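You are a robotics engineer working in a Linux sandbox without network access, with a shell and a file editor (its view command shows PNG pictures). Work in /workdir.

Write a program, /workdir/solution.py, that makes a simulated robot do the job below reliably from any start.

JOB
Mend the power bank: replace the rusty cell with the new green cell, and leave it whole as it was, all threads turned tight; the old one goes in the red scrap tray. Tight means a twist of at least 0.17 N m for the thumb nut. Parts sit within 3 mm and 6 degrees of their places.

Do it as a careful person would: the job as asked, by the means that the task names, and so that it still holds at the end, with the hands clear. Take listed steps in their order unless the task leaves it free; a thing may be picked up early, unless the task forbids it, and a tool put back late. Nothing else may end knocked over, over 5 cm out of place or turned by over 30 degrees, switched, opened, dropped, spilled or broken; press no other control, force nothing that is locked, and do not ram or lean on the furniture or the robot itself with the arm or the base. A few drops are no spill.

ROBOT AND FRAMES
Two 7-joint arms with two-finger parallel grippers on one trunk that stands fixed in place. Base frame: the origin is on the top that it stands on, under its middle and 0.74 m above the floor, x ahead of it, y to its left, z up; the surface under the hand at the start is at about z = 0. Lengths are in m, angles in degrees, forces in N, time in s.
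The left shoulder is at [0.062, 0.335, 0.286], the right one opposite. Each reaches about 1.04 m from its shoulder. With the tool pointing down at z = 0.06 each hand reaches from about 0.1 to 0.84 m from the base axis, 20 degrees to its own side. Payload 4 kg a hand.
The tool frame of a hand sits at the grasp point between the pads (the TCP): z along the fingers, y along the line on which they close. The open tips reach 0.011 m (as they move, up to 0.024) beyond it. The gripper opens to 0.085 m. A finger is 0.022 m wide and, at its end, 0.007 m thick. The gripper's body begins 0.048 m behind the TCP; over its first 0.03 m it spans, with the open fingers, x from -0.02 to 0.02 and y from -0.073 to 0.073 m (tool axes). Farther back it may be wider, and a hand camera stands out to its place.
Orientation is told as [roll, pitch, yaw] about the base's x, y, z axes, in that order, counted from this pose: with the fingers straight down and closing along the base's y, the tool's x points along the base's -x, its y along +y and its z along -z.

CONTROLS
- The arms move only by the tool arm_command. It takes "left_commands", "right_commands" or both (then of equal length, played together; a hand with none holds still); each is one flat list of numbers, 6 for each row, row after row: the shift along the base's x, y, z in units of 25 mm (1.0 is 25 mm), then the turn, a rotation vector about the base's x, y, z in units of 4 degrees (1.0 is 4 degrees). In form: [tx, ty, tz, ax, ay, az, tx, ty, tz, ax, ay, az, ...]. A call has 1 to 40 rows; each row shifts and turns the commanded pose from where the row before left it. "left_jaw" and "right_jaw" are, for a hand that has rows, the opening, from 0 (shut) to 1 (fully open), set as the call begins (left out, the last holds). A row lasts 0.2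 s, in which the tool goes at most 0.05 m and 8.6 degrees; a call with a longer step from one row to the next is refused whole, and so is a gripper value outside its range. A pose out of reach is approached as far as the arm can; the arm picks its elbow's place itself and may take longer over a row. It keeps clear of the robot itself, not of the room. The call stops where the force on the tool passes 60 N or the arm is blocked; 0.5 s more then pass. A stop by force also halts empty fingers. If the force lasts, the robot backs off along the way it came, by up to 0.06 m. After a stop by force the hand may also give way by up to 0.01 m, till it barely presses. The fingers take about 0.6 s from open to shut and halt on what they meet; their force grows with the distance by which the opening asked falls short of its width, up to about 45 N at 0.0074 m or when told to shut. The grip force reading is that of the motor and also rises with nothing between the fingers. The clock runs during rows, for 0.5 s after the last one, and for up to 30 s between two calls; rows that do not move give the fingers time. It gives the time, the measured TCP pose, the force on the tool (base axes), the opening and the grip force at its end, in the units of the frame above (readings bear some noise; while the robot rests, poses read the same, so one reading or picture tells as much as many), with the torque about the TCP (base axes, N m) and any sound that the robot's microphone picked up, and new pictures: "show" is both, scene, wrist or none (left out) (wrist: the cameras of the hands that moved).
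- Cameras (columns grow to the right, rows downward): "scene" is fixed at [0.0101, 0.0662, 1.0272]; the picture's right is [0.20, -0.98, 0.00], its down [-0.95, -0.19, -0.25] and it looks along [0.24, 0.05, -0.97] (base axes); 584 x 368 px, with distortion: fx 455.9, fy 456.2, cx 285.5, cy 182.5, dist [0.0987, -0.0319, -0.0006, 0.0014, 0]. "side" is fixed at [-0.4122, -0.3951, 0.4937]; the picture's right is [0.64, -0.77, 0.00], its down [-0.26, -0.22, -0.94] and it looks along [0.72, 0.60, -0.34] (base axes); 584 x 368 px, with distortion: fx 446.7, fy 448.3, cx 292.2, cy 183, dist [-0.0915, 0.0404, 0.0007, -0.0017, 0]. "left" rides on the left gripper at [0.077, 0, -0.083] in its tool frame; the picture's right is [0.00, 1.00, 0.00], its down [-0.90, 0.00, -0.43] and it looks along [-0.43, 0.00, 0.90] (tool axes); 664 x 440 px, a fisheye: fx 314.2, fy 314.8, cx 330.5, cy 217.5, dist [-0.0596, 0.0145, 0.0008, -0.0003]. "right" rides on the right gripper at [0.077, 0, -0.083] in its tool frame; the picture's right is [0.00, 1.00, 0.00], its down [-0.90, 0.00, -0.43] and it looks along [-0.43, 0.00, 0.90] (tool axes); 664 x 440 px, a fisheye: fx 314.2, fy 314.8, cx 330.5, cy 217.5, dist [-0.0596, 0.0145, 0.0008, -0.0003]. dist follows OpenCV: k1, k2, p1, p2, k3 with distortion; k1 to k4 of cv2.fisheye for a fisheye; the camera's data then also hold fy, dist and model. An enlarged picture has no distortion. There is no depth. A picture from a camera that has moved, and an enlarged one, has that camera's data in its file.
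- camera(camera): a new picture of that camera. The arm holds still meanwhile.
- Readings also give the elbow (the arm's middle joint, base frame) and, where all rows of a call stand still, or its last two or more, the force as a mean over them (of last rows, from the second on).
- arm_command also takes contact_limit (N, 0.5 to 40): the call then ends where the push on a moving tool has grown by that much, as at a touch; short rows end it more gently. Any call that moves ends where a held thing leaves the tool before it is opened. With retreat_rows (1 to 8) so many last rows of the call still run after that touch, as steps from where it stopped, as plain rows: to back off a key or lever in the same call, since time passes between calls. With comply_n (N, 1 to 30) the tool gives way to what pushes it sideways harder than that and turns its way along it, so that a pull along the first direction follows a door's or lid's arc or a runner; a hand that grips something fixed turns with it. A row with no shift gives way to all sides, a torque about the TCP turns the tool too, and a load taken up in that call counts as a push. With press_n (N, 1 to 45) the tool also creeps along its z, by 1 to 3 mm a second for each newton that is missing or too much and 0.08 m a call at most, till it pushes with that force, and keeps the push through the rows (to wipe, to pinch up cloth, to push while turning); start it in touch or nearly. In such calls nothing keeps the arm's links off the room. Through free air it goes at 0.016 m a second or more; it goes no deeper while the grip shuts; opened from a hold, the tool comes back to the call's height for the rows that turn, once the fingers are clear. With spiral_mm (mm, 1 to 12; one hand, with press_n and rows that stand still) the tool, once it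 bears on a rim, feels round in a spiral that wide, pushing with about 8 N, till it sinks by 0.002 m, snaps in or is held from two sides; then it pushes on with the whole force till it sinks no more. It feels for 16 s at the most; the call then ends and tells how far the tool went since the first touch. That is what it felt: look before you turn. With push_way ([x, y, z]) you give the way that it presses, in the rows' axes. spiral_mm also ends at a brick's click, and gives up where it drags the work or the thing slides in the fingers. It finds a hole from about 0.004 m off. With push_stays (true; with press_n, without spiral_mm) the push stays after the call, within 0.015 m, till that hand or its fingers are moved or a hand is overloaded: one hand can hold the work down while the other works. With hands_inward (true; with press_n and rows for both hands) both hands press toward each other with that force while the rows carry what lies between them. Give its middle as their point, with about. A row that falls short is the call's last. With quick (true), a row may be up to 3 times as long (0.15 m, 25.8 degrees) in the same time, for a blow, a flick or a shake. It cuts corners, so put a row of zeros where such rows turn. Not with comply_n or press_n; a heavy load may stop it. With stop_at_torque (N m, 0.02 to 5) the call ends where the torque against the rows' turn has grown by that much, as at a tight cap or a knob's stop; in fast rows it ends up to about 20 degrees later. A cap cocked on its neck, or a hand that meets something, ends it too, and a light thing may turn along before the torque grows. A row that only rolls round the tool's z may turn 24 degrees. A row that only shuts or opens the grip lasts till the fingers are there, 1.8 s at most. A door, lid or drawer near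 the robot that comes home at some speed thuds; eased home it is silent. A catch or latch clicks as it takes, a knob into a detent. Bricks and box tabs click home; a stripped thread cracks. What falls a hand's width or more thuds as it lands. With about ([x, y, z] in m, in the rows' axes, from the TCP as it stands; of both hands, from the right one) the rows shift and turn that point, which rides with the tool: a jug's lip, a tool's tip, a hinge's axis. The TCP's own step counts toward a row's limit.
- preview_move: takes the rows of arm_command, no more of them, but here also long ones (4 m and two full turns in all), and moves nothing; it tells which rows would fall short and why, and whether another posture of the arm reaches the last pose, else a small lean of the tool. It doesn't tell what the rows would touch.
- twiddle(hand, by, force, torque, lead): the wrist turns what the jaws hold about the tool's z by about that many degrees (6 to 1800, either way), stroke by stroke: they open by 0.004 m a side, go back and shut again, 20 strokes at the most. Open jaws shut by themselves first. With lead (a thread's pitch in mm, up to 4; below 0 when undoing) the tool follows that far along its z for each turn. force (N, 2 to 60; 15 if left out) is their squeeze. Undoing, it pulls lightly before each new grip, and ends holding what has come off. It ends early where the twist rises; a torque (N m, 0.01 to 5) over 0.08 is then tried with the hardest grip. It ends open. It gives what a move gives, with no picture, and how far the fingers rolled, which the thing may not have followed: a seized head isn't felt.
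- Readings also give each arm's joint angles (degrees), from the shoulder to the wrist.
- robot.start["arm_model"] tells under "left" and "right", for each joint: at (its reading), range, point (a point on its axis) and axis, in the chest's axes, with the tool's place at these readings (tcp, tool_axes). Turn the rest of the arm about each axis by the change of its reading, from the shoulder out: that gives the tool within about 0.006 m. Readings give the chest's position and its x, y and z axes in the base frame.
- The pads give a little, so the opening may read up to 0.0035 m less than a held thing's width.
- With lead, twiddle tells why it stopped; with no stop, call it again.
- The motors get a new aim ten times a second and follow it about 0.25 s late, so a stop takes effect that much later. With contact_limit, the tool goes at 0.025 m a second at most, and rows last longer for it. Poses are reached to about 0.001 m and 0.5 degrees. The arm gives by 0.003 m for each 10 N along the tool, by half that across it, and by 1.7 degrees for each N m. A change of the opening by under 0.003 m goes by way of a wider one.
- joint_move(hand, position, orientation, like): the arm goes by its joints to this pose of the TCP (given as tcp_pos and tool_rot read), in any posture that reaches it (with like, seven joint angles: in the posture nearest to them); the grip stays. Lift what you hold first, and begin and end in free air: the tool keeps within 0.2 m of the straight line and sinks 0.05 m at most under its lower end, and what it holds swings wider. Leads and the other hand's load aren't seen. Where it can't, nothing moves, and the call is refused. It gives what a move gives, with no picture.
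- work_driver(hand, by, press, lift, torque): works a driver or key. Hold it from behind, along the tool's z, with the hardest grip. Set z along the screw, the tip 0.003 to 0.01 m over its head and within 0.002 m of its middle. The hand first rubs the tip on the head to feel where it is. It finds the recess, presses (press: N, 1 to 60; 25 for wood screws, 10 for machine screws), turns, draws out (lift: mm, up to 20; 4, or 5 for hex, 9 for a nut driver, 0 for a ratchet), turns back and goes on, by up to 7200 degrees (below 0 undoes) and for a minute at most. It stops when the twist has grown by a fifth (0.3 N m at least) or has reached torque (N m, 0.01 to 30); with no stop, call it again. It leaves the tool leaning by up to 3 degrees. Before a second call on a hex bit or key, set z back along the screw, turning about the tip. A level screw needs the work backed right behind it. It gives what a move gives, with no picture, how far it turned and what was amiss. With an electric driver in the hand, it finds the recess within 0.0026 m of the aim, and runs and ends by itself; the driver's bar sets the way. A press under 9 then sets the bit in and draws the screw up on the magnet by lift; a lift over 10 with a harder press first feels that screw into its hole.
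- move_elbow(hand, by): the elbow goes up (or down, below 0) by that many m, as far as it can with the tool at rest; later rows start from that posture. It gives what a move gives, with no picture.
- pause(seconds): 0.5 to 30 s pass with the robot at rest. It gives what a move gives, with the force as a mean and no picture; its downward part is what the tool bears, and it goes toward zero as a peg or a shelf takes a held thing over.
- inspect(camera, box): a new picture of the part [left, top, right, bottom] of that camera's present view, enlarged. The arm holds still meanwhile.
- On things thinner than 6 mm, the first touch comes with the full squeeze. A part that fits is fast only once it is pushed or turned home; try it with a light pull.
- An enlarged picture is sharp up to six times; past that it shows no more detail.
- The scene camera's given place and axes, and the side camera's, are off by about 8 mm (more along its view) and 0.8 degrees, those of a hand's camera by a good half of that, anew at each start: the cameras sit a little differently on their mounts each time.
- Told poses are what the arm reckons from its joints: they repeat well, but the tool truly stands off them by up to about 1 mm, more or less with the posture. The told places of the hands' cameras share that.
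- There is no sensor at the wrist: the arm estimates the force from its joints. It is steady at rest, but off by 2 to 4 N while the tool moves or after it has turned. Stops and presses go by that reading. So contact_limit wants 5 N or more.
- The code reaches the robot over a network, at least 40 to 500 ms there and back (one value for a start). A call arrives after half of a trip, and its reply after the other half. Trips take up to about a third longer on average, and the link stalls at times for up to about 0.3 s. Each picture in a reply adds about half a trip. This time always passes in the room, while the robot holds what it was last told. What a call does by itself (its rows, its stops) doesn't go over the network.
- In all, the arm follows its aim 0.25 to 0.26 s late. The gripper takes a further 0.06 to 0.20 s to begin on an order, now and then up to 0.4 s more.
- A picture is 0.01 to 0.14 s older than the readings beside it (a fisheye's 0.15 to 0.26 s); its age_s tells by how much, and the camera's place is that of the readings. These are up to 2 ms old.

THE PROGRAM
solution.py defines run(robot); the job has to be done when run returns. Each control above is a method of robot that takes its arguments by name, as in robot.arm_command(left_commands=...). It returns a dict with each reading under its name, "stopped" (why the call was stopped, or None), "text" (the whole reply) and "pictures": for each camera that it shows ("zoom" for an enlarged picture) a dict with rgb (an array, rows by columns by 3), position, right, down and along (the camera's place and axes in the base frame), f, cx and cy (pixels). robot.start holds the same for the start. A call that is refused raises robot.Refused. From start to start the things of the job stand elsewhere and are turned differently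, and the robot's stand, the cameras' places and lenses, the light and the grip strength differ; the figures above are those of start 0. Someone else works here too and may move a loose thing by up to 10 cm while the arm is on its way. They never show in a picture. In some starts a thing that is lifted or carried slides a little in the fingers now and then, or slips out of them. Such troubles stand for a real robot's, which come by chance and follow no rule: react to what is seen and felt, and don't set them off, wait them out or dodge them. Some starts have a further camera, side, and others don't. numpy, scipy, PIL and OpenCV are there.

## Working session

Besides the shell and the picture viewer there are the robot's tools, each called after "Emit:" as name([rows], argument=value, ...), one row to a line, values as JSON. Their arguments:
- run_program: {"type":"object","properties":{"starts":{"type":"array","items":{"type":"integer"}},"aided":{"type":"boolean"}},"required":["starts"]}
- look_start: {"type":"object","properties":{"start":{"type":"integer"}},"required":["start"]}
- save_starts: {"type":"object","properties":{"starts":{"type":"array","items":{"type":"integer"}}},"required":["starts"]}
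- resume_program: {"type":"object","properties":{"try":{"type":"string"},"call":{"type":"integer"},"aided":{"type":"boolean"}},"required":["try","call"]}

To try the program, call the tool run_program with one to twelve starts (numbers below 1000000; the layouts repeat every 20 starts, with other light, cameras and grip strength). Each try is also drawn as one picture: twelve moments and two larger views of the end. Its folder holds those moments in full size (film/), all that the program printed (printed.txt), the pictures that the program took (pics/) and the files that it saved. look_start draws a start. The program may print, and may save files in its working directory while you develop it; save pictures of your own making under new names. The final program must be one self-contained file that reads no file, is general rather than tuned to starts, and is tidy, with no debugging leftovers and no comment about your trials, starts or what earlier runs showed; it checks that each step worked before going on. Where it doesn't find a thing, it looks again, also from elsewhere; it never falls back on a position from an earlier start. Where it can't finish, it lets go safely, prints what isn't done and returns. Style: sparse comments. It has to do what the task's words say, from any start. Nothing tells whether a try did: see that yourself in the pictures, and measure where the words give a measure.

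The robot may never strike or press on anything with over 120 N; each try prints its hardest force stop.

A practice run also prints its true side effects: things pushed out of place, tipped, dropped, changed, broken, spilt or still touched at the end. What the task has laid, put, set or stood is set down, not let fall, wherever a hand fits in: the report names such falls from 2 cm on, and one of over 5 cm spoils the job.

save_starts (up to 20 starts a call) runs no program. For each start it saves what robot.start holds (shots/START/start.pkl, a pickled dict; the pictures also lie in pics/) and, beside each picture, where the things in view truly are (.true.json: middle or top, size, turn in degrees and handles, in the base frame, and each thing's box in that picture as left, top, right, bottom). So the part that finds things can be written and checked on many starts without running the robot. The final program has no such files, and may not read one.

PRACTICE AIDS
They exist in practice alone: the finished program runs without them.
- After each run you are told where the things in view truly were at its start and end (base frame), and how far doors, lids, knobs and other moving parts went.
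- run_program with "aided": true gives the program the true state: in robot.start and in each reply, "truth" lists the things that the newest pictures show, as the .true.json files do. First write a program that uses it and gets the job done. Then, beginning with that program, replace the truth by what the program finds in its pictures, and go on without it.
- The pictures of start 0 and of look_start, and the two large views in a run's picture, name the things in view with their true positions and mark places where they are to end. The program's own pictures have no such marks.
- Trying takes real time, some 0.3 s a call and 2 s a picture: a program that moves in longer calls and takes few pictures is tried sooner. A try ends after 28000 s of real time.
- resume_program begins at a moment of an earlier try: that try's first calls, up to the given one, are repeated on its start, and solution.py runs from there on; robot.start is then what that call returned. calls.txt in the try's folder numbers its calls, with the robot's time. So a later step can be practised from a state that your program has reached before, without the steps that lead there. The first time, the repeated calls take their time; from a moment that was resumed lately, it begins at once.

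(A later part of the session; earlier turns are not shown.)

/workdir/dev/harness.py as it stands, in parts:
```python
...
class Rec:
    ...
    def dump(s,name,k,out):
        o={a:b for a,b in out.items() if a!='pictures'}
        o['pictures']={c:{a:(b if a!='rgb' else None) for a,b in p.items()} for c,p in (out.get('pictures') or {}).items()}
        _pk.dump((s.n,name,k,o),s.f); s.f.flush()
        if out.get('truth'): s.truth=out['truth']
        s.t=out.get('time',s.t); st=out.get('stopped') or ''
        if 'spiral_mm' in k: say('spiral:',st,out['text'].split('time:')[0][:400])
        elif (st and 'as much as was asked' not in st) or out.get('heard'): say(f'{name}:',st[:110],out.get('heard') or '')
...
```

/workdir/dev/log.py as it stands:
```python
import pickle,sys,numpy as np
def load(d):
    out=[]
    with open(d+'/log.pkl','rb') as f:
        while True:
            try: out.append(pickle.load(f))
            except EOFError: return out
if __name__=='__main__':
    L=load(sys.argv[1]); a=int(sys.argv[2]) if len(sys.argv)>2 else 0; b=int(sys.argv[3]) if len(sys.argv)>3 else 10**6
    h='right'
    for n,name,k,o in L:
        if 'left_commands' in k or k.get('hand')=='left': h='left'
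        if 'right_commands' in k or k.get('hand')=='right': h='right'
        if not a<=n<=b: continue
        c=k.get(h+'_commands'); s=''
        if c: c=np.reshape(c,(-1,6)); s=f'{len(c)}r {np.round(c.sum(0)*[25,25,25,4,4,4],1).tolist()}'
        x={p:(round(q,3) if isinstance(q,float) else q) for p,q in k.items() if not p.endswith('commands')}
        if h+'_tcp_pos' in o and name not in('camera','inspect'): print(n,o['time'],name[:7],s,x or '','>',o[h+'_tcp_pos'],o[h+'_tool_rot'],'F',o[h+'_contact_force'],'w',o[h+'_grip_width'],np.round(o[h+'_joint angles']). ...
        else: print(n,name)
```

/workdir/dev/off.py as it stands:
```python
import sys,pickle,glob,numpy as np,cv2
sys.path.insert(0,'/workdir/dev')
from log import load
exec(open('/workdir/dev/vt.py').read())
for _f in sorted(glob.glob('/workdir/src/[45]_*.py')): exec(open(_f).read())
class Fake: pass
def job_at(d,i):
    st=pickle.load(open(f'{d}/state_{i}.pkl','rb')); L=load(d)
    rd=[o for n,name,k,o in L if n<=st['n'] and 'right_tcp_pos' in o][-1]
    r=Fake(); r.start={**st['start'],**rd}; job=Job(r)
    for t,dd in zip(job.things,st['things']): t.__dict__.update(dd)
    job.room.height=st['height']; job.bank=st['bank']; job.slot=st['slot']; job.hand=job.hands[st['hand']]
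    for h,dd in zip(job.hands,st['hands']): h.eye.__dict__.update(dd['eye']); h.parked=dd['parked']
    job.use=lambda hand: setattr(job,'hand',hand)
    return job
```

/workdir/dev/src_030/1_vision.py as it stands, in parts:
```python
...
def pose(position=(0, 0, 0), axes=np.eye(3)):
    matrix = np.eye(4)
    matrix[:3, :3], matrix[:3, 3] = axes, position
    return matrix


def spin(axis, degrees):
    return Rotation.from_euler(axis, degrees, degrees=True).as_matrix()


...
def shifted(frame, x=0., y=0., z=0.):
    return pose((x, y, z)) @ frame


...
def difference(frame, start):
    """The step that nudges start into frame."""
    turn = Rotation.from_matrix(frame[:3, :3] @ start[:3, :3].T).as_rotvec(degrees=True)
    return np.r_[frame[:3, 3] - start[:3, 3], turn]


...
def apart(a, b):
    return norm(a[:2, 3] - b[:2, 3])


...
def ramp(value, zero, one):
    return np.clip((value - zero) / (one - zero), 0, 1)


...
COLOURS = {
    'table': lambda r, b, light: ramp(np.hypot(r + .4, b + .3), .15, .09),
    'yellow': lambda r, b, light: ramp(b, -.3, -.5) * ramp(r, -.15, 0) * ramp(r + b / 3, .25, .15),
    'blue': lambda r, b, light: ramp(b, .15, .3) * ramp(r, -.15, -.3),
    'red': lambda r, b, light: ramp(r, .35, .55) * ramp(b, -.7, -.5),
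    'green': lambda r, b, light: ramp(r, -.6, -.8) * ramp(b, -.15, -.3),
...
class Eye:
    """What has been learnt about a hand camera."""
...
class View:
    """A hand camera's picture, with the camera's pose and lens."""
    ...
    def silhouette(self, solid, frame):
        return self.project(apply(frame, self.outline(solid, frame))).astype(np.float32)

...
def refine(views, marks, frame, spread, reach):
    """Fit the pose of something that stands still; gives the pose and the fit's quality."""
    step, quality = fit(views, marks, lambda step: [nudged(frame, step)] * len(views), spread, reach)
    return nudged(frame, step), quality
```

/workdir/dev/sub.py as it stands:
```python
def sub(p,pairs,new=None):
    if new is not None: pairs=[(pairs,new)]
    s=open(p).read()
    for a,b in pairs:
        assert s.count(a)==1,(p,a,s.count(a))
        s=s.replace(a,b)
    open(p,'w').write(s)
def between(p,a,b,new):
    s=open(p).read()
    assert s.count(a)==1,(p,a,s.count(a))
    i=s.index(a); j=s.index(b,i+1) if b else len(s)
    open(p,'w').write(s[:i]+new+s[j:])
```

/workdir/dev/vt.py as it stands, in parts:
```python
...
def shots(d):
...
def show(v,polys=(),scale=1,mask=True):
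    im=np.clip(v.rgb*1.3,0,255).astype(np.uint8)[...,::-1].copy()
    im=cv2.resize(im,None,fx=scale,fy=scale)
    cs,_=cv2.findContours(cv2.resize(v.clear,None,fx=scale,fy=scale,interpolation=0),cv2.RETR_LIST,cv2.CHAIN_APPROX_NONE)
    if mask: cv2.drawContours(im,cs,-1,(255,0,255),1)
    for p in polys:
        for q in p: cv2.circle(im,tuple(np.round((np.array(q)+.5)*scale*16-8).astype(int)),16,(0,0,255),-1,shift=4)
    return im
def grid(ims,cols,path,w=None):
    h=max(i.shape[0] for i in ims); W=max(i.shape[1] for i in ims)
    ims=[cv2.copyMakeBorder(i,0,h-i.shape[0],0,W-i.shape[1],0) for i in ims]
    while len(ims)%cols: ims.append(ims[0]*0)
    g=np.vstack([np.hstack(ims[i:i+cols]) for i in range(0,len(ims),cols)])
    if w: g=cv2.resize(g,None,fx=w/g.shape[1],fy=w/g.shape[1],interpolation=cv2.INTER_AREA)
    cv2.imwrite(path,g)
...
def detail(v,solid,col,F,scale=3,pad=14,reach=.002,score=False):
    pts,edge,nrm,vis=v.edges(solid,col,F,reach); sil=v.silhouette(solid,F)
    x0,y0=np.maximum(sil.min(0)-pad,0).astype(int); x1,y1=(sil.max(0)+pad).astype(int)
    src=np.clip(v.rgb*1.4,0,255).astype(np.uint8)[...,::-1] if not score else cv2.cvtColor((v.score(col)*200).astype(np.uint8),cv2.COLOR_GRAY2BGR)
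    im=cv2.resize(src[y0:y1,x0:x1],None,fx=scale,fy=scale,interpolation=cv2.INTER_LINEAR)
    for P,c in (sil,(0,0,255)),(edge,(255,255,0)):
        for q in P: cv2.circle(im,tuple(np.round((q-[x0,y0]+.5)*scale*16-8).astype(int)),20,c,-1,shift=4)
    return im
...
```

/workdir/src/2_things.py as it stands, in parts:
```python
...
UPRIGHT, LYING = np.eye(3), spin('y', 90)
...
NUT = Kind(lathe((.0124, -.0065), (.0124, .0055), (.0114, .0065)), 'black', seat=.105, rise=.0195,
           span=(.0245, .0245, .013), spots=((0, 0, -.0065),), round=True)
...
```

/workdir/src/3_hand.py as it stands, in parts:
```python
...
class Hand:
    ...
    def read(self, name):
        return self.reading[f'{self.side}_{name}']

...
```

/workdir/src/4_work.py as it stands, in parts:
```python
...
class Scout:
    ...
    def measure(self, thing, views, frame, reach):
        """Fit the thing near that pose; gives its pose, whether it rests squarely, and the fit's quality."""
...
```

```bash
cd /workdir && grep -v "otherwise\|align" runs/031_start102/out.txt | head -75 | cut -c1-200
```

```text
[360 653s] == 10 tighten the first nut
[361 653s]    grip first thumb nut right turn 11 lean 15
[380 691s]    contrast 1.54
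[380 691s]    spots [-0.18  0.98  0.  ] 1.14 [0.66]
[385 699s]    contrast 0.1
[385 699s]    spots [ 0.18 -0.98 -0.  ] -0.3 [0.79]
[385 699s]    search first thumb nut [291.5  36.9  12.1] 100 tilt 90 err [ 0.5 -0.1  0.1] yaw 0.0 Ttilt 85
[385 699s]    locate first thumb nut False [291.5  36.9  12.1] 100.4 tilt 90.0 [0.79] err [ 0.5 -0.1  0.1] yaw 0.0 Ttilt 85
[386 699s]    grip first thumb nut right turn 10 lean 30
[394 710s]    locate first thumb nut True [296.7  37.3  12. ] -167.1 tilt 90.0 [0.12 0.18] err [5.7 0.3 0. ] yaw 0.0 Ttilt 85
[397 718s]      touch False [ 0.  -0.3  0.6] z 28.2 F [1.0, -1.0, 1.4]
[399 722s]      touch False [-0.4  0.5 -0.6] z 58.4 F [-1.0, 0.6, -1.4]
[404 727s]    hold first thumb nut [ 0.3  1.  15.9] d [-2.1  1.  -1.8  0.  -0.3  0. ] [0.9] w 0.0133 err [ 2.7 -1.9  3.6] yaw 0.0 Ttilt 89
[406 731s]      touch True [ 0.6  0.4 12.1] z 32.4 F [0.3, 1.1, 1.3]
[406 731s]    let go first thumb nut [360.   10.   12.4] 90 gap 4.2
[409 734s]    grip first thumb nut right turn 90 lean 30
[416 744s]    locate first thumb nut True [354.8  11.2  12.2] 90.5 tilt 90.0 [0.98 0.67] err [-0.2  0.2  0.2] yaw 0.0 Ttilt 85
[420 752s]      touch False [-0.3 -0.6 -0.1] z 29.0 F [-0.2, 1.5, 1.9]
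[422 756s]      touch False [ 0.1 -0.1 -0. ] z 59.2 F [0.6, 0.6, -2.3]
[424 761s] arm_command: stopped in row 14 (right hand): the arm was blocked (upper arm on something outside); the commanded pose is no 
Trying to tighten the first nut: the right arm stopped: stopped in row 14 (right hand): the arm was blocked (upper arm on something outside); the commanded pose is now the measured one
[424 761s] !! TROUBLE; recover
[426 765s] arm_command: stopped in row 2 (right hand): the arm was blocked (upper arm on something outside); the commanded pose is now 
Trying to tighten the first nut: the right arm stopped: stopped in row 2 (right hand): the arm was blocked (upper arm on something outside); the commanded pose is now the measured one
[426 765s] !! TROUBLE; recover
[427 766s] arm_command: stopped in row 2 (right hand): the arm was blocked (upper arm on something outside); the commanded pose is now 
Trying to tighten the first nut: the right arm stopped: stopped in row 2 (right hand): the arm was blocked (upper arm on something outside); the commanded pose is now the measured one
[427 766s] !! TROUBLE; recover
[431 772s]    hold first thumb nut [-6.9  0.8 22.9] d [-1.2  0.8  0.1  0.   0.8 -0. ] [0.68] w 0.0247 err [ 0.8 -0.7  0.6] yaw 0.0 Ttilt 86
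[433 777s]      touch True [-0.7  0.3  8.1] z 28.6 F [-2.7, 3.2, 0.8]
[433 777s]    let go first thumb nut [320.   30.   12.4] 60 gap 0.1
[451 807s]    contrast 2.1
[451 807s]    spots [0.5  0.86 0.  ] 1.7 [0.73]
[456 815s]    contrast 0.04
[456 815s]    spots [-0.5  -0.86 -0.  ] -0.36 [0.74]
[456 815s]    search first thumb nut [318.4  30.7  12.1] 60 tilt 90 err [ 0.4 -0.3  0.1] yaw 0.0 Ttilt 85
[456 815s] == 10 tighten the first nut
[457 815s]    grip first thumb nut right turn -30 lean 0
[475 845s]    contrast 2.0
[475 845s]    spots [0.5  0.87 0.  ] 1.6 [0.72]
[479 850s]    contrast 0.06
[479 850s]    spots [-0.5  -0.87 -0.  ] -0.34 [0.72]
[479 850s]    search first thumb nut [318.5  30.9  12.1] 60 tilt 90 err [ 0.5 -0.1  0.1] yaw 0.0 Ttilt 85
[479 850s]    locate first thumb nut False [318.5  30.9  12.1] 59.9 tilt 90.0 [0.72] err [ 0.5 -0.1  0.1] yaw 0.0 Ttilt 85
[480 850s]    grip first thumb nut right turn -30 lean 0
[498 880s]    contrast 2.11
[498 880s]    spots [0.49 0.87 0.  ] 1.71 [0.72]
[502 886s]    contrast 0.06
[502 886s]    spots [-0.49 -0.87 -0.  ] -0.34 [0.75]
[502 886s]    search first thumb nut [318.5  30.7  12. ] 60 tilt 90 err [ 0.5 -0.3  0. ] yaw 0.0 Ttilt 85
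[502 886s]    locate first thumb nut False [318.5  30.7  12. ] 60.5 tilt 90.0 [0.75] err [ 0.5 -0.3  0. ] yaw 0.0 Ttilt 85
[503 886s]    grip first thumb nut right turn -30 lean 0
[521 915s]    contrast 2.02
[521 915s]    spots [0.49 0.87 0.  ] 1.62 [0.74]
[525 921s]    contrast 0.05
[525 921s]    spots [-0.49 -0.87 -0.  ] -0.35 [0.75]
[525 921s]    search first thumb nut [318.4  30.6  12.1] 61 tilt 90 err [ 0.4 -0.4  0.1] yaw 0.0 Ttilt 85
[525 921s]    locate first thumb nut False [318.4  30.6  12.1] 60.6 tilt 90.0 [0.75] err [ 0.4 -0.4  0.1] yaw 0.0 Ttilt 85
[526 921s]    grip first thumb nut right turn -29 lean 0
[544 949s]    contrast 2.29
[544 949s]    spots [0.5  0.87 0.  ] 1.89 [0.72]
[548 955s]    contrast 0.08
[548 955s]    spots [-0.5  -0.87 -0.  ] -0.32 [0.76]
[548 955s]    search first thumb nut [318.5  30.7  12.1] 60 tilt 90 err [ 0.5 -0.3  0.1] yaw 0.0 Ttilt 85
[548 955s]    locate first thumb nut False [318.5  30.7  12.1] 59.9 tilt 90.0 [0.76] err [ 0.5 -0.3  0.1] yaw 0.0 Ttilt 85
[549 955s]    grip first thumb nut right turn -30 lean 0
[567 984s]    contrast 2.2
[567 984s]    spots [0.5  0.87 0.  ] 1.8 [0.73]
[571 990s]    contrast 0.07
[571 990s]    spots [-0.5  -0.87 -0.  ] -0.33 [0.76]
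[571 990s]    search first thumb nut [318.4  30.6  12.1] 60 tilt 90 err [ 0.4 -0.4  0.1] yaw 0.0 Ttilt 85
[571 990s]    locate first thumb nut False [318.4  30.6  12.1] 60.0 tilt 90.0 [0.76] err [ 0.4 -0.4  0.1] yaw 0.0 Ttilt 85
[572 990s]    grip first thumb nut right turn -30 lean 0
[590 1018s]    contrast 2.4
[590 1018s]    spots [0.49 0.87 0.  ] 2.0 [0.74]
```

```bash
cd /workdir && python3 dev/log.py runs/031_start102 420 432 | cut -c1-200; python3 - <<'E'
import sys; sys.path.insert(0,'dev')
from log import load
for n,name,k,o in load('runs/031_start102'):
    if 409<=n<=430 and 'right_elbow' in o and name=='arm_command': print(n,o['right_elbow'])
    if 457<=n<=466: print(n,name)
E
ls runs/031_start102/pics | head -60 | tr '\n' ' '; cat dev/mont.py; cat dev/vt.py
```

```text
420 751.5 arm_com 11r [0.3, -15.7, -27.4, 0.3, -0.1, 0.2] {'contact_limit': 9} > [0.3543, 0.0275, 0.029] [0.4, -29.9, -89.9] F [-0.2, 1.5, 1.9] w 0.0411 [76, 61, 32, 75, -10, 74, 42] 
421 752.9 arm_com 2r [0.0, 0.0, 0.0, 0.0, 0.0, 0.0] {'right_jaw': 0.0} > [0.3543, 0.0275, 0.029] [0.5, -29.9, -89.9] F [-1.0, 0.1, 2.1] w 0.0247 [76, 61, 32, 75, -10, 74, 42] 
422 755.7 arm_com 9r [0.0, 0.0, 30.2, 0.0, 0.0, 0.0] {'contact_limit': 20} > [0.3544, 0.0274, 0.0592] [0.5, -29.9, -89.9] F [0.6, 0.6, -2.3] w 0.0247 [77, 58, 33, 75, -9, 77, 43] 
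423 757.2 arm_com 4r [0.0, 0.0, 45.8, 0.0, 0.0, 0.0]  > [0.3546, 0.0274, 0.1051] [0.4, -29.9, -89.9] F [1.3, 0.4, -1.3] w 0.0247 [77, 54, 33, 73, -7, 82, 43] 
424 760.9 arm_com 14r [5.3, 25.8, -0.1, 90.0, 0.3, -0.5]  > [0.3617, 0.051, 0.1064] [1.6, 58.0, -88.7] F [0.1, 1.3, -1.5] w 0.0247 [-22, 78, -72, 129, -38, -17, 124] stopped in row 14 (right hand): th
425 762.8 arm_com 3r [0.0, 0.0, 8.6, 0.0, 0.0, 0.0]  > [0.361, 0.0518, 0.1141] [1.4, 57.9, -88.8] F [0.2, 3.1, -0.9] w 0.0247 [-22, 76, -72, 129, -39, -16, 123] 
426 764.6 arm_com 18r [-15.5, 66.7, 0.9, 1.5, -1.2, -120.4]  > [0.3669, 0.0501, 0.119] [5.3, 57.4, -89.7] F [-3.0, 2.6, -0.3] w 0.0247 [-22, 76, -74, 132, -32, -25, 115] stopped in row 2 (right hand):
427 766.3 arm_com 21r [4.8, -25.5, -14.0, 2.6, -1.4, -146.2]  > [0.3744, 0.0448, 0.1223] [7.9, 56.8, -95.3] F [-0.7, 3.7, -0.9] w 0.0247 [-19, 78, -77, 137, -29, -40, 107] stopped in row 2 (right hand
428 771.2 arm_com 16r [-46.3, -0.6, -17.3, -79.7, 33.9, -21.8]  > [0.3274, 0.0439, 0.106] [0.3, -29.8, -120.3] F [-0.2, -0.9, -2.8] w 0.0247 [33, 67, -58, 65, -138, -101, 154] 
429 772.5 arm_com 4r [0.7, 0.3, -36.8, -0.2, -0.1, 0.0]  > [0.3288, 0.0437, 0.069] [0.3, -29.7, -120.3] F [0.8, 0.5, -0.1] w 0.0247 [33, 70, -57, 66, -136, -98, 154] 
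430 camera
431 inspect
432 774.1 arm_com 3r [-0.7, 2.0, -0.3, -0.9, 0.3, 0.0]  > [0.3275, 0.0461, 0.0685] [1.0, -30.8, -120.7] F [2.9, -2.5, -2.5] w 0.0247 [34, 71, -57, 64, -136, -99, 154] 
410 [0.107, -0.0501, 0.5969]
411 [0.107, -0.0501, 0.5969]
412 [0.1469, -0.0051, 0.5382]
414 [0.1578, 0.0169, 0.5032]
415 [0.1601, 0.0199, 0.4969]
417 [0.1529, 0.0231, 0.4941]
418 [0.1528, 0.024, 0.4939]
419 [0.1539, 0.0251, 0.4919]
420 [0.155, 0.027, 0.488]
421 [0.155, 0.027, 0.488]
422 [0.1489, 0.0191, 0.5039]
423 [0.1461, 0.0029, 0.5291]
424 [0.4351, -0.496, 0.381]
425 [0.4332, -0.494, 0.3928]
426 [0.435, -0.4901, 0.391]
427 [0.4439, -0.476, 0.379]
428 [0.3869, -0.1259, 0.4551]
429 [0.394, -0.1219, 0.4341]
457 preview_move
458 arm_command
459 arm_command
460 camera
461 arm_command
462 camera
463 arm_command
464 camera
465 arm_command
466 camera
1000_zoom.json 1000_zoom.png 1003_right.json 1003_right.png 1004_zoom.json 1004_zoom.png 1009_right.json 1009_right.png 1011_right.json 1011_right.png 1013_right.json 1013_right.png 1015_right.json 1015_right.png 1021_right.json 1021_right.png 1023_right.json 1023_right.png 1024_zoom.json 1024_zoom.png 1027_right.json 1027_right.png 1028_zoom.json 1028_zoom.png 1032_right.json 1032_right.png 1034_right.json 1034_right.png 1036_right.json 1036_right.png 1038_right.json 1038_right.png 1044_right.json 1044_right.png 1046_right.json 1046_right.png 1047_zoom.json 1047_zoom.png 1050_right.json 1050_right.png 1051_zoom.json 1051_zoom.png 1055_right.json 1055_right.png 1057_right.json 1057_right.png 1060_right.json 1060_right.png 1062_right.json 1062_right.png 1068_right.json 1068_right.png 1070_right.json 1070_right.png 1071_zoom.json 1071_zoom.png 1074_right.json 1074_right.png 1075_zoom.json 1075_zoom.png import sys,cv2,numpy as np
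out=sys.argv[1]; cols=int(sys.argv[2]); W=int(sys.argv[3]); fs=sys.argv[4:]
ims=[]
for f in fs:
    i=cv2.imread(f)
    if i is None: continue
    s=W/i.shape[1]; i=cv2.resize(i,(W,int(i.shape[0]*s)),interpolation=cv2.INTER_CUBIC if s>1 else cv2.INTER_AREA)
    cv2.putText(i,'/'.join(f.split('/')[-2:])[-40:],(4,14),0,.45,(255,255,255),1); ims.append(i)
rows=[]
for k in range(0,len(ims),cols):
    r=ims[k:k+cols]; H=max(i.shape[0] for i in r)
    r=[np.pad(i,((0,H-i.shape[0]),(0,0),(0,0))) for i in r]+[np.zeros((H,W,3),np.uint8)]*(cols-len(r))
    rows.append(np.hstack(r))
cv2.imwrite(out,np.vstack(rows))
import sys,pickle,json,numpy as np,cv2,time,glob
sys.path.insert(0,'/workdir/dev')
from log import load
for _f in sorted(glob.glob('/workdir/src/[123]_*.py')): exec(open(_f).read())
MOUNT=pose([.077,0,-.083],np.column_stack([[0,1,0],[-.9008,0,-.4343],[-.4343,0,.9008]]))
def mk(path,eye,w):
    c=pickle.load(open(path,'rb'))
    told=pose(c['position'],np.column_stack([c[k] for k in('right','down','along')]))
    return View(c,eye,told@inv(MOUNT),w)
def shots(d):
    "n -> (picture, tool, opening, truth)"
    out={}; last=None; files=iter(sorted((f for f in glob.glob(d+'/pics/*.png') if '/000_' not in f),key=lambda f:int(f.split('/')[-1].split('_')[0])))
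    for n,name,k,o in load(d):
        if 'right_tcp_pos' in o: last=o
        if name in('camera','inspect'):
            h=k['camera']; (c,p),=o['pictures'].items()
            f=[next(files)]
            if h not in('left','right'): continue
            p=dict(p); p['rgb']=cv2.imread(f[0])[...,::-1]
            tool=pose(last[h+'_tcp_pos'],Rotation.from_euler('xyz',last[h+'_tool_rot'],degrees=True).as_matrix()@np.diag([-1,1,-1.]))
            out[n]=(p,tool,last[h+'_grip_width'],o.get('truth'))
    return out
def views(d,eye):
    return {n:View(p,eye,t,w) for n,(p,t,w,_) in shots(d).items()}
def show(v,polys=(),scale=1,mask=True):
    im=np.clip(v.rgb*1.3,0,255).astype(np.uint8)[...,::-1].copy()
    im=cv2.resize(im,None,fx=scale,fy=scale)
    cs,_=cv2.findContours(cv2.resize(v.clear,None,fx=scale,fy=scale,interpolation=0),cv2.RETR_LIST,cv2.CHAIN_APPROX_NONE)
    if mask: cv2.drawContours(im,cs,-1,(255,0,255),1)
    for p in polys:
        for q in p: cv2.circle(im,tuple(np.round((np.array(q)+.5)*scale*16-8).astype(int)),16,(0,0,255),-1,shift=4)
    return im
def grid(ims,cols,path,w=None):
    h=max(i.shape[0] for i in ims); W=max(i.shape[1] for i in ims)
    ims=[cv2.copyMakeBorder(i,0,h-i.shape[0],0,W-i.shape[1],0) for i in ims]
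    while len(ims)%cols: ims.append(ims[0]*0)
    g=np.vstack([np.hstack(ims[i:i+cols]) for i in range(0,len(ims),cols)])
    if w: g=cv2.resize(g,None,fx=w/g.shape[1],fy=w/g.shape[1],interpolation=cv2.INTER_AREA)
    cv2.imwrite(path,g)
np.set_printoptions(suppress=True,linewidth=200)
def calib(vs,eye,H,reach):
    m0=eye.mount
    def frames(s):
        m=nudged(m0,s[:6]); h=nudged(H,s[6:])
        return [v.camera@inv(v.told@m)@h for v in vs]
    s,q=fit(vs,HOOD.solid,'yellow',frames,[.007,.007,.008,.6,.6,.6,.015,.015,0,0,0,6],reach)
    eye.mount=nudged(m0,s[:6]); return nudged(H,s[6:]),q
def detail(v,solid,col,F,scale=3,pad=14,reach=.002,score=False):
    pts,edge,nrm,vis=v.edges(solid,col,F,reach); sil=v.silhouette(solid,F)
    x0,y0=np.maximum(sil.min(0)-pad,0).astype(int); x1,y1=(sil.max(0)+pad).astype(int)
    src=np.clip(v.rgb*1.4,0,255).astype(np.uint8)[...,::-1] if not score else cv2.cvtColor((v.score(col)*200).astype(np.uint8),cv2.COLOR_GRAY2BGR)
    im=cv2.resize(src[y0:y1,x0:x1],None,fx=scale,fy=scale,interpolation=cv2.INTER_LINEAR)
    for P,c in (sil,(0,0,255)),(edge,(255,255,0)):
        for q in P: cv2.circle(im,tuple(np.round((q-[x0,y0]+.5)*scale*16-8).astype(int)),20,c,-1,shift=4)
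    return im
PAL=dict(table=(60,90,60),yellow=(0,220,255),blue=(255,80,0),red=(0,0,255),green=(0,255,0),white=(255,255,255),black=(200,0,200))
def classes(v):
    im=np.zeros(v.rgb.shape,np.uint8)
    for k,c in PAL.items(): im[(v.score(k)>.5)&(v.clear>0)]=c
    return im
def hmap(room,s=4):
    im=cv2.applyColorMap((room.height/.34*255).astype(np.uint8),cv2.COLORMAP_JET); im[room.height==0]=(60,60,60)
    return cv2.resize(im[::-1,::-1],None,fx=s,fy=s,interpolation=0)
```

```bash
cd /workdir && cat > /tmp/t2.py <<'E'
exec(open('/workdir/dev/off.py').read())
job=job_at('/workdir/runs/030_start102',10)
eye=job.hand.eye
d='/workdir/runs/031_start102'
L=load(d)
print(sorted(glob.glob(d+'/pics/*.png'),key=lambda f:int(f.split('/')[-1].split('_')[0]))[:8])
S=shots(d)
print(list(S)[:50])
ims=[]
for ns,F in (((460,462),pose((.3184,.0307,.0121),spin('z',60)@LYING)),):
  for n in [n for n in S if n<400][:2]+[n for n in S if 386<n<395]+list(ns):
    if n<400: G=pose((.2914,.0368,.0121),spin('z',101)@LYING)
    else: G=F
    p,t,w,_=S[n]; v=View(p,eye,t,w)
    print(n,job.measure(job.nuts[0],[v],G,.006)[1:])
    ims.append(show(v,[v.silhouette(NUT.solid,G)]))
grid(ims,3,'/tmp/a.png',1600)
E
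python3 /tmp/t2.py
```

```text
['/workdir/runs/031_start102/pics/405_zoom.png', '/workdir/runs/031_start102/pics/411_right.png', '/workdir/runs/031_start102/pics/415_right.png', '/workdir/runs/031_start102/pics/418_right.png', '/workdir/runs/031_start102/pics/420_right.png', '/workdir/runs/031_start102/pics/422_right.png', '/workdir/runs/031_start102/pics/425_right.png', '/workdir/runs/031_start102/pics/426_zoom.png']
[366, 369, 372, 374, 376, 379, 380, 384, 385, 391, 394, 403, 404, 413, 416, 430, 431, 439, 441, 447, 450, 451, 455, 456, 460, 462, 464, 466, 472, 474, 475, 478, 479, 483, 485, 487, 489, 495, 497, 498, 501, 502, 506, 508, 510, 512, 518, 520, 521, 524]
366 (True, array([0.]))
369 (True, array([0.]))
391 (True, array([0.]))
394 (True, array([0.18604651]))
460 (True, array([0.]))
462 (True, array([0.]))
```

View /tmp/a.png

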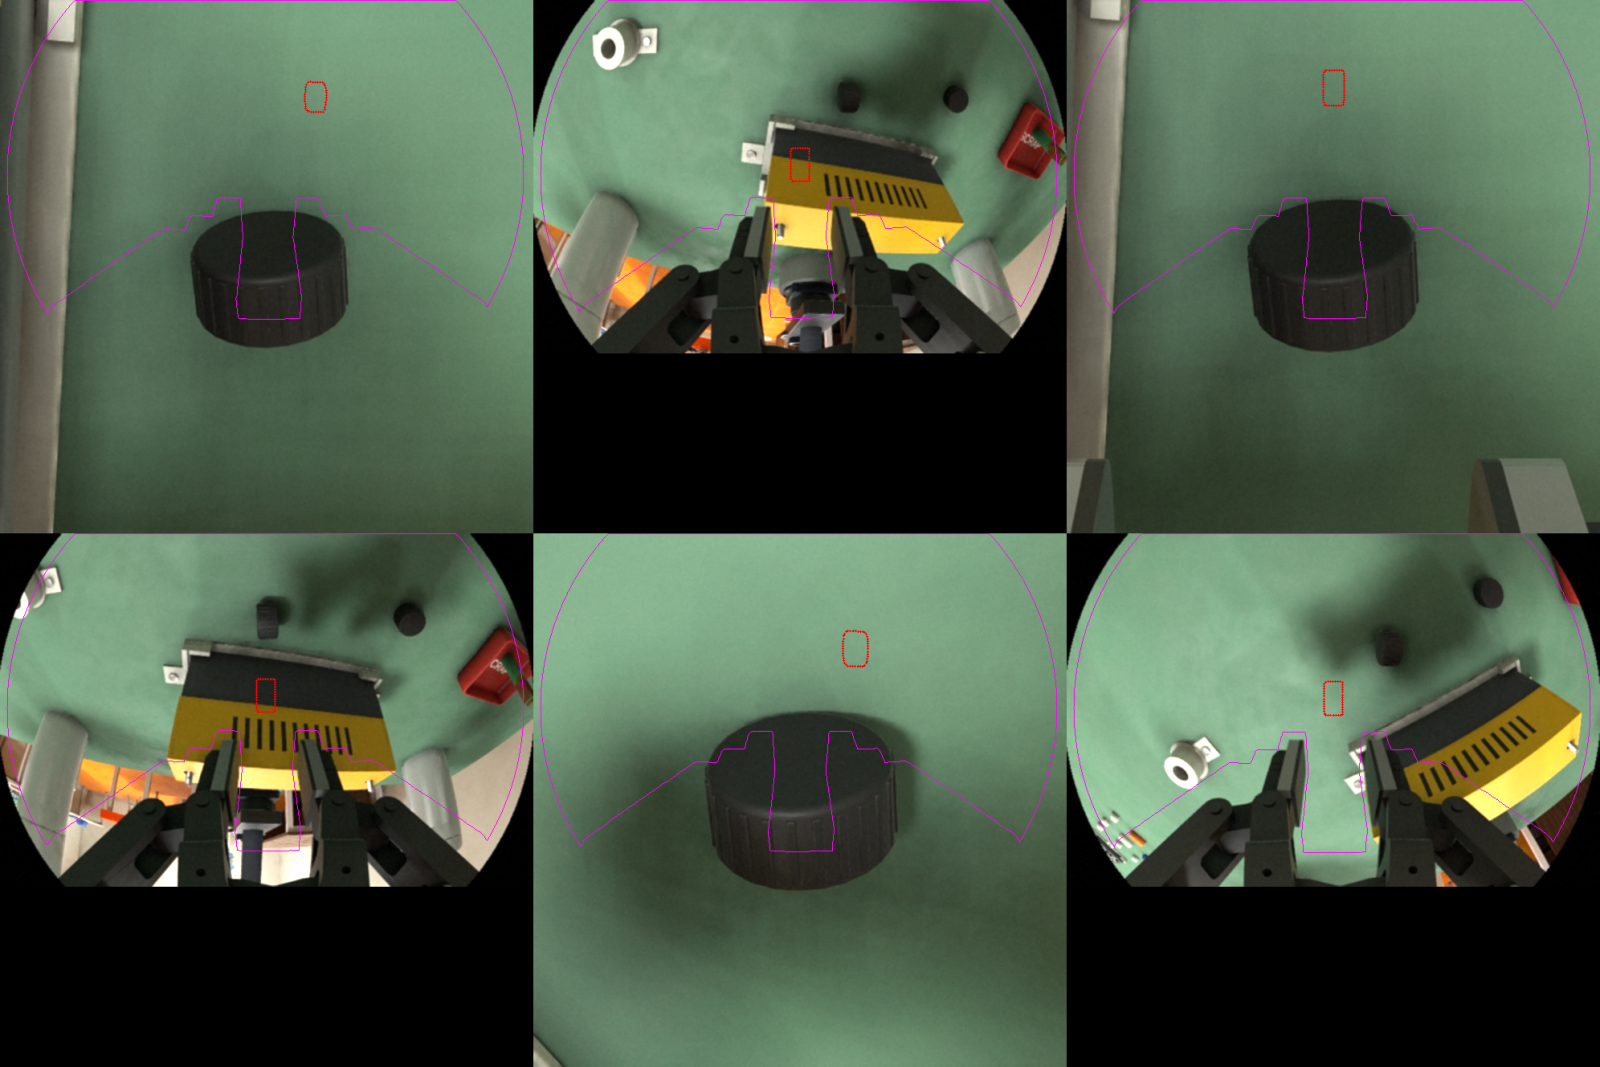

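```bash
cd /workdir && python3 - <<'E'
import sys; sys.path.insert(0,'dev')
from sub import sub
sub('dev/vt.py',"""    out={}; last=None; files=iter(sorted((f for f in glob.glob(d+'/pics/*.png') if '/000_' not in f),key=lambda f:int(f.split('/')[-1].split('_')[0])))
    for n,name,k,o in load(d):""","""    out={}; last=None; files=sorted((f for f in glob.glob(d+'/pics/*.png') if '/000_' not in f),key=lambda f:int(f.split('/')[-1].split('_')[0]))
    L=load(d); cnt=sum(l[1] in('camera','inspect') for l in L)
    files=iter([None]*max(cnt-len(files),0)+files[max(len(files)-cnt,0):])
    for n,name,k,o in L:""")
sub('dev/vt.py',"if h not in('left','right'): continue","if h not in('left','right') or f[0] is None: continue")
E
ls runs/031_start102/pics/*.png | wc -l; python3 /tmp/t2.py
```

```text
529
['/workdir/runs/031_start102/pics/405_zoom.png', '/workdir/runs/031_start102/pics/411_right.png', '/workdir/runs/031_start102/pics/415_right.png', '/workdir/runs/031_start102/pics/418_right.png', '/workdir/runs/031_start102/pics/420_right.png', '/workdir/runs/031_start102/pics/422_right.png', '/workdir/runs/031_start102/pics/425_right.png', '/workdir/runs/031_start102/pics/426_zoom.png']
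[366, 369, 372, 374, 376, 379, 380, 384, 385, 391, 394, 403, 404, 413, 416, 430, 431, 439, 441, 447, 450, 451, 455, 456, 460, 462, 464, 466, 472, 474, 475, 478, 479, 483, 485, 487, 489, 495, 497, 498, 501, 502, 506, 508, 510, 512, 518, 520, 521, 524]
366 (True, array([0.68421053]))
369 (True, array([0.39534884]))
391 (True, array([0.64444444]))
394 (True, array([0.54761905]))
460 (True, array([0.40909091]))
462 (True, array([0.4047619]))
```

View /tmp/a.png

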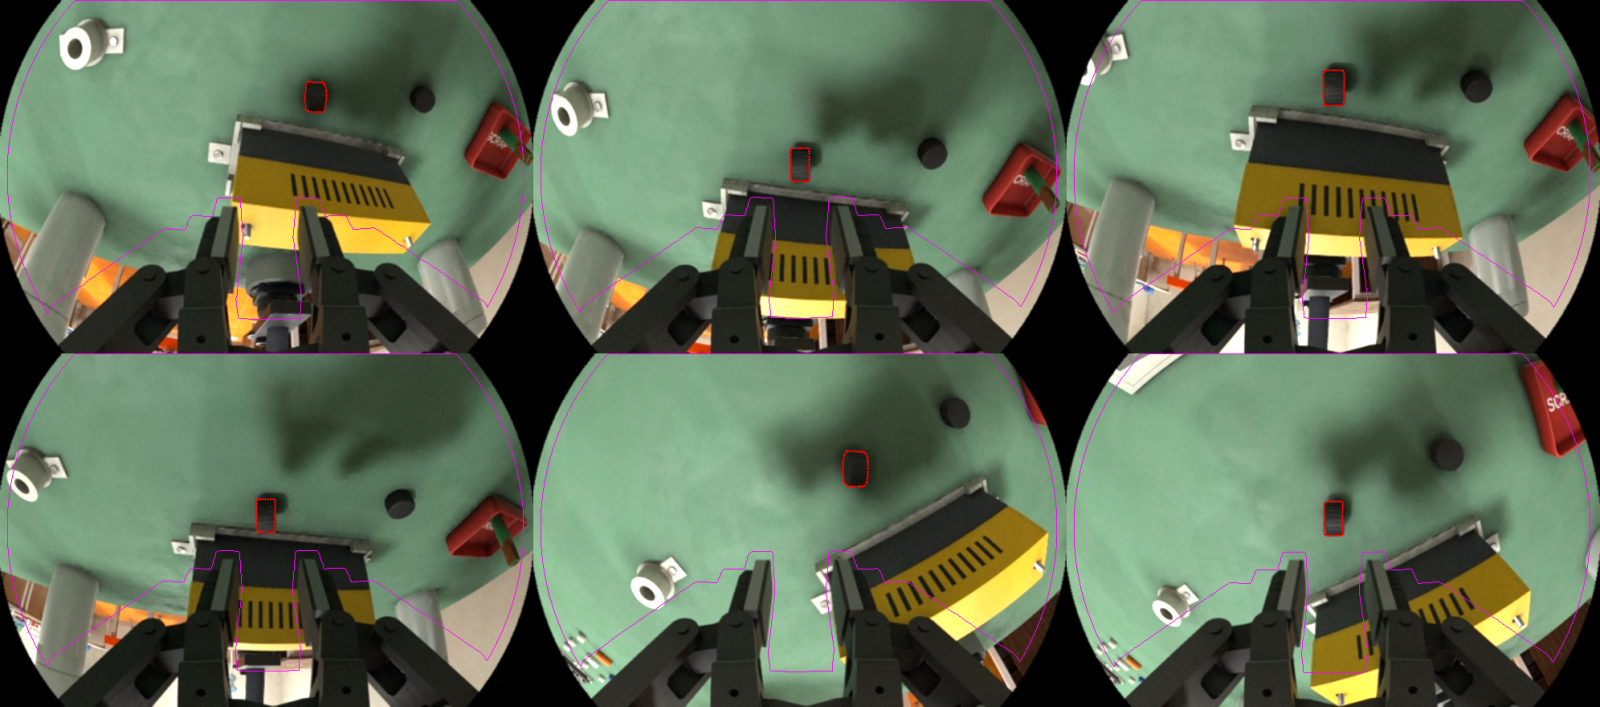

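```bash
cd /workdir && cat > /tmp/t2.py <<'E'
exec(open('/workdir/dev/off.py').read())
job=job_at('/workdir/runs/030_start102',10)
eye=job.hand.eye
d='/workdir/runs/031_start102'
S=shots(d)
ims=[];im2=[]
for n in 366,369,391,394,460,462:
    G=pose((.2914,.0368,.0121),spin('z',101)@LYING) if n<400 else pose((.3184,.0307,.0121),spin('z',60)@LYING)
    p,t,w,_=S[n]; v=View(p,eye,t,w)
    F,sq,q=job.measure(job.nuts[0],[v],G,.006)
    print(n,np.round(difference(F,G)*[1e3,1e3,1e3,1,1,1],1),q)
    ims.append(detail(v,NUT.solid,'black',F,4,12)); im2.append(detail(v,NUT.solid,'black',F,4,12,score=True))
grid(ims+im2,6,'/tmp/a.png')
E
python3 /tmp/t2.py
```

```text
366 [-0.3  0.6  0.1  0.   0.  -0.7] [0.68421053]
369 [  5.4  -0.9   0.1   0.    0.  -14.3] [0.39534884]
391 [ 0.4 -0.4  0.1  0.   0.   2.4] [0.64444444]
394 [ 6.2  0.6 -0.1  0.   0.   3.3] [0.54761905]
460 [ 0.1  0.6 -0.   0.   0.   1.1] [0.40909091]
462 [-0.2 -1.7  0.1  0.   0.  -9.1] [0.4047619]
```

View /tmp/a.png

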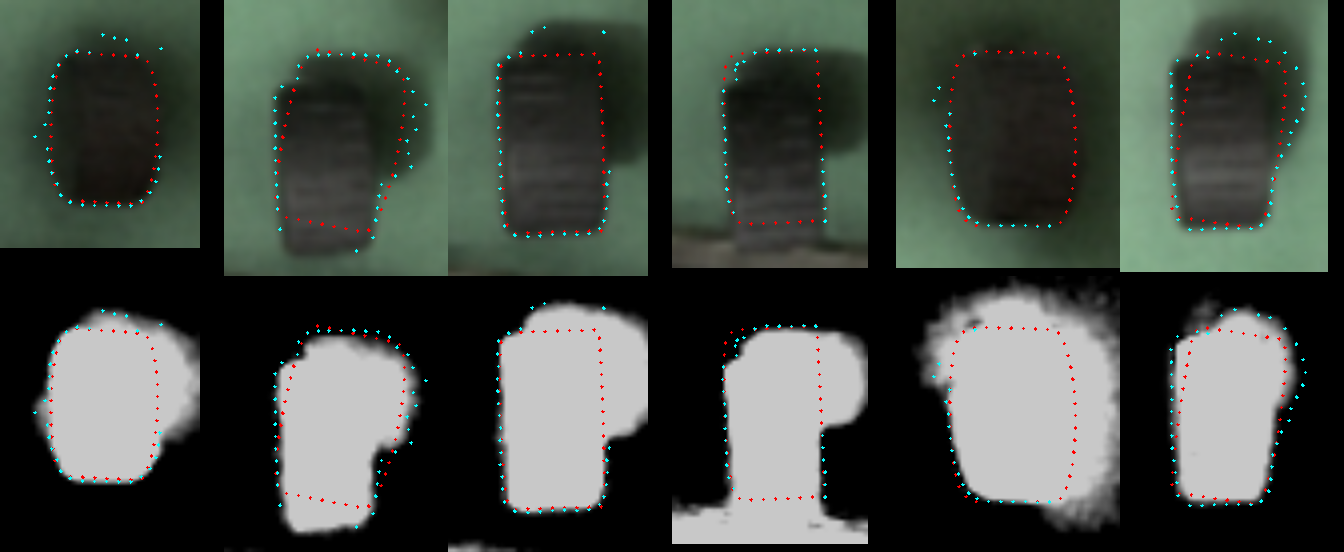

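```bash
cd /workdir && cat > /tmp/t3.py <<'E'
exec(open('/workdir/dev/off.py').read())
import os
from multiprocessing import Pool
def one(d):
    fs=sorted(glob.glob(d+'/state_*.pkl'),key=lambda f:int(f.split('_')[-1][:-4]))
    if len(fs)<3: return []
    st=pickle.load(open(fs[-1],'rb')); out=[]
    try: S=shots(d)
    except Exception as e: return []
    side={n:k.get('camera') for n,name,k,o in load(d)}
    for n,(p,t,w,truth) in S.items():
        if not truth or p.get('model')!='fisheye': continue
        eye=Eye(**st['hands'][side[n]=='left']['eye'])
        if not eye.calibrated: continue
        nuts=[x for x in truth if 'nut' in x['name'] and 'centre' in x and x['centre'][2]<.02 and norm(np.array(x['centre'])-p['position'])<.27]
        if not nuts: continue
        v=View(p,eye,t,w)
        for x in nuts:
            if x['tilt']>5 and x['tilt']<175: continue
            F=pose(x['centre']); s=v.silhouette(NUT.solid,F)
            m=cv2.fillPoly(np.zeros(v.clear.shape,np.uint8),[s.round().astype(np.int32)],1)
            big=cv2.dilate(m,np.ones((25,25),np.uint8))
            if not m.any() or (v.clear[big>0]==0).any(): continue
            inn=cv2.erode(m,np.ones((9,9),np.uint8))>0; ring=(big>0)&(cv2.dilate(m,np.ones((9,9),np.uint8))==0)
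            sh=np.dstack(v.shades)
            if inn.sum()<20 or np.median(sh[inn][:,2])>.8 or np.percentile(sh[ring][:,0],80)>-.25: continue
            out.append((d,n,sh[inn][::3],sh[ring][::5]))
    return out
ds=sorted(glob.glob('/workdir/runs/02[124]_*')+glob.glob('/workdir/runs/030_*'))
with Pool(6) as P: R=sum(P.map(one,ds),[])
pickle.dump(R,open('/tmp/nutpix.pkl','wb')); print(len(R),len({r[0] for r in R}))
I=np.vstack([r[2] for r in R]); O=np.vstack([r[3] for r in R])
def h(X,c):
    H,_,_=np.histogram2d(X[:,2],X[:,c],bins=(300,400),range=((0,1.2),(-.8,.6))); return (np.log1p(H)/np.log1p(H.max())*255).astype(np.uint8)[::-1]
ims=[]
for c in 0,1:
    im=np.dstack([h(I,c)*0,h(O,c),h(I,c)]); im=cv2.resize(im,None,fx=2,fy=2)
    for x in np.arange(-.6,.6,.2): px=int((x+.8)/1.4*800); cv2.line(im,(px,0),(px,600),(90,90,90)); cv2.putText(im,f'{x:.1f}',(px,12),0,.4,(255,255,255))
    for y in np.arange(0,1.2,.1): py=600-int(y/1.2*600); cv2.line(im,(0,py),(800,py),(60,60,60)); cv2.putText(im,f'{y:.1f}',(0,py),0,.4,(255,255,255))
    ims.append(im)
grid(ims,2,'/tmp/a.png')
E
nproc; time python3 /tmp/t3.py
```

```text
2
1441 46
real	0m49.993s
user	1m29.678s
sys	0m7.055s
```

View /tmp/a.png

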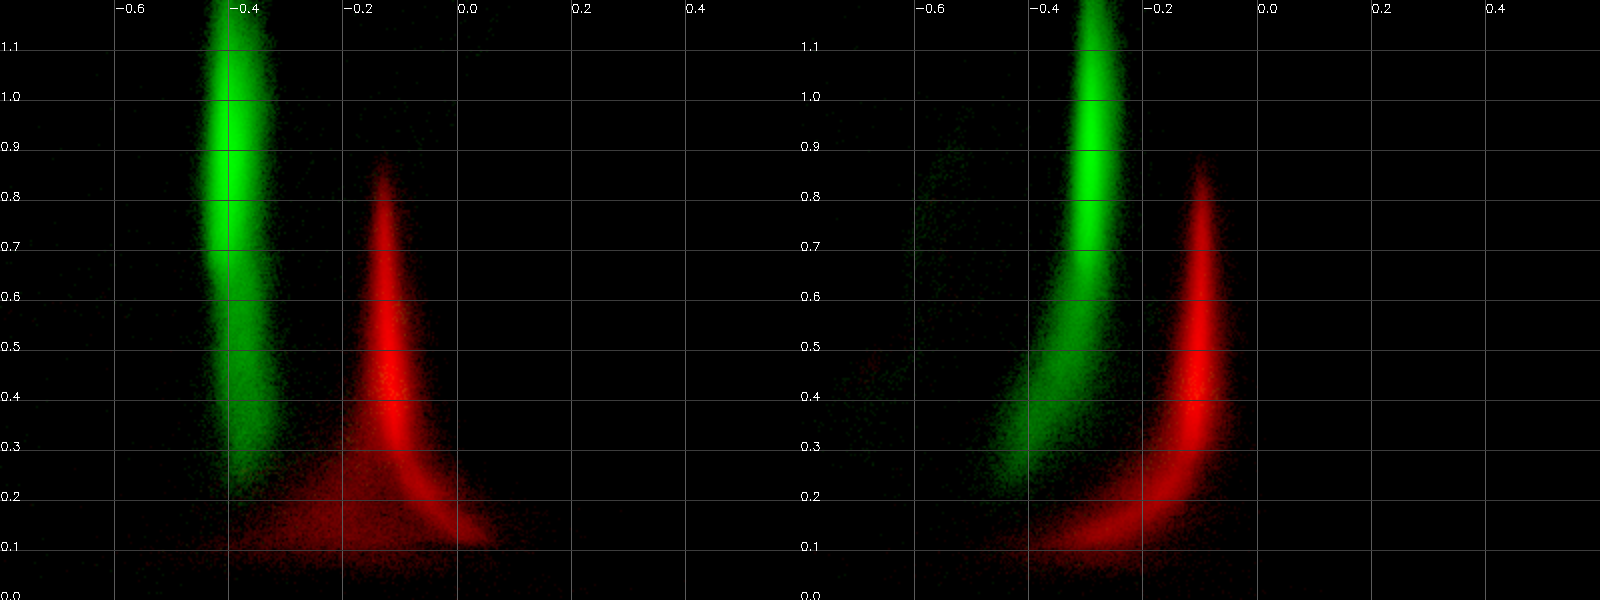

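```bash
cd /workdir && cat > /tmp/t4.py <<'E'
exec(open('/workdir/dev/off.py').read())
from multiprocessing import Pool
ALT={'old':COLOURS['black'],
 'new':lambda r,b,l: ramp(np.hypot(r,b),.4,.25)*ramp(l,1.,.7)+ramp(l-.15*ramp(r,-.33,-.22),.26,.18),
 'new2':lambda r,b,l: ramp(np.hypot(r,b),.45,.3)*ramp(l,1.,.7)+ramp(l-.15*ramp(r,-.35,-.25),.28,.18)}
def one(d):
    fs=sorted(glob.glob(d+'/state_*.pkl'),key=lambda f:int(f.split('_')[-1][:-4]))
    if len(fs)<1: return []
    st=pickle.load(open(fs[-1],'rb')); out=[]; rng=np.random.default_rng(0)
    try: S=shots(d)
    except Exception as e: return []
    side={n:k.get('camera') for n,name,k,o in load(d)}
    c=0
    for n,(p,t,w,truth) in S.items():
        if not truth or p.get('model')!='fisheye': continue
        eye=Eye(**st['hands'][side[n]=='left']['eye'])
        if not eye.calibrated: continue
        nuts=[x for x in truth if 'nut' in x['name'] and 'centre' in x and norm(np.array(x['centre'])-p['position'])<.25 and .06<norm(np.array(x['centre'])-t[:3,3]) and (inv(t)@pose(x['centre']))[2,3]>.04 and abs((inv(t)@pose(x['centre']))[1,3])<.05 and -.02<(inv(t)@pose(x['centre']))[0,3]<.1]
        if not nuts: continue
        v=View(p,eye,t,w)
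        for x in nuts:
            if 5<x['tilt']<80: continue
            F=pose(x['centre'],UPRIGHT if x['tilt']<45 else spin('z',x['yaw']+90)@LYING)
            if x['tilt']>45:
                c+=1
                if c>40: continue
                COLOURS['black']=ALT['new']; v.scores={}
                F=max((pose(x['centre'],spin('z',a)@LYING) for a in range(0,180,15)),key=lambda G:refine([v],NUT.marks,G,(.001,.001,0,0,0,6),.002)[1][0])
            G=shifted(F,*rng.normal(size=2)*.001); row=[0 if x['centre'][2]>.05 else 1 if x['tilt']<45 else 2]
            for k in ALT:
                COLOURS['black']=ALT[k]; v.scores={}
                H,q=refine([v],NUT.marks,G,(.006,.006,.0007,0,0,6*(x['tilt']>45)),.006); row+=[apart(H,F)*1e3,q[0]]
            out.append(row)
    return out
ds=sorted(glob.glob('/workdir/runs/02[4]_*')+glob.glob('/workdir/runs/03[01]_*'))
with Pool(2) as P: R=np.array(sum(P.map(one,ds),[]))
for g in 0,1,2:
    X=R[R[:,0]==g]; print('group',g,len(X))
    for i,k in enumerate(ALT): print('  ',k,'err',np.round(np.percentile(X[:,1+2*i],[50,90,97,100]),2),'q',np.round(np.percentile(X[:,2+2*i],[2,10,25,50]),2))
E
time python3 /tmp/t4.py
```

```text
group 0 317
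   old err [0.81 1.41 1.75 2.89] q [0.72 0.91 0.96 0.98]
   new err [0.8  1.41 1.75 2.68] q [0.72 0.91 0.96 0.98]
   new2 err [0.8  1.41 1.7  2.13] q [0.8  0.91 0.95 0.98]
group 1 141
   old err [0.89 1.36 1.67 1.89] q [0.45 0.7  0.77 0.87]
   new err [0.88 1.36 1.63 1.9 ] q [0.74 0.84 0.89 0.94]
   new2 err [0.88 1.36 1.65 1.89] q [0.7  0.79 0.86 0.91]
group 2 67
   old err [1.3  4.63 6.51 7.76] q [0.07 0.26 0.36 0.43]
   new err [0.71 1.16 3.12 6.53] q [0.5  0.64 0.7  0.74]
   new2 err [0.81 1.45 2.12 6.41] q [0.45 0.57 0.63 0.7 ]
real	0m49.671s
user	1m24.066s
sys	0m2.622s
```

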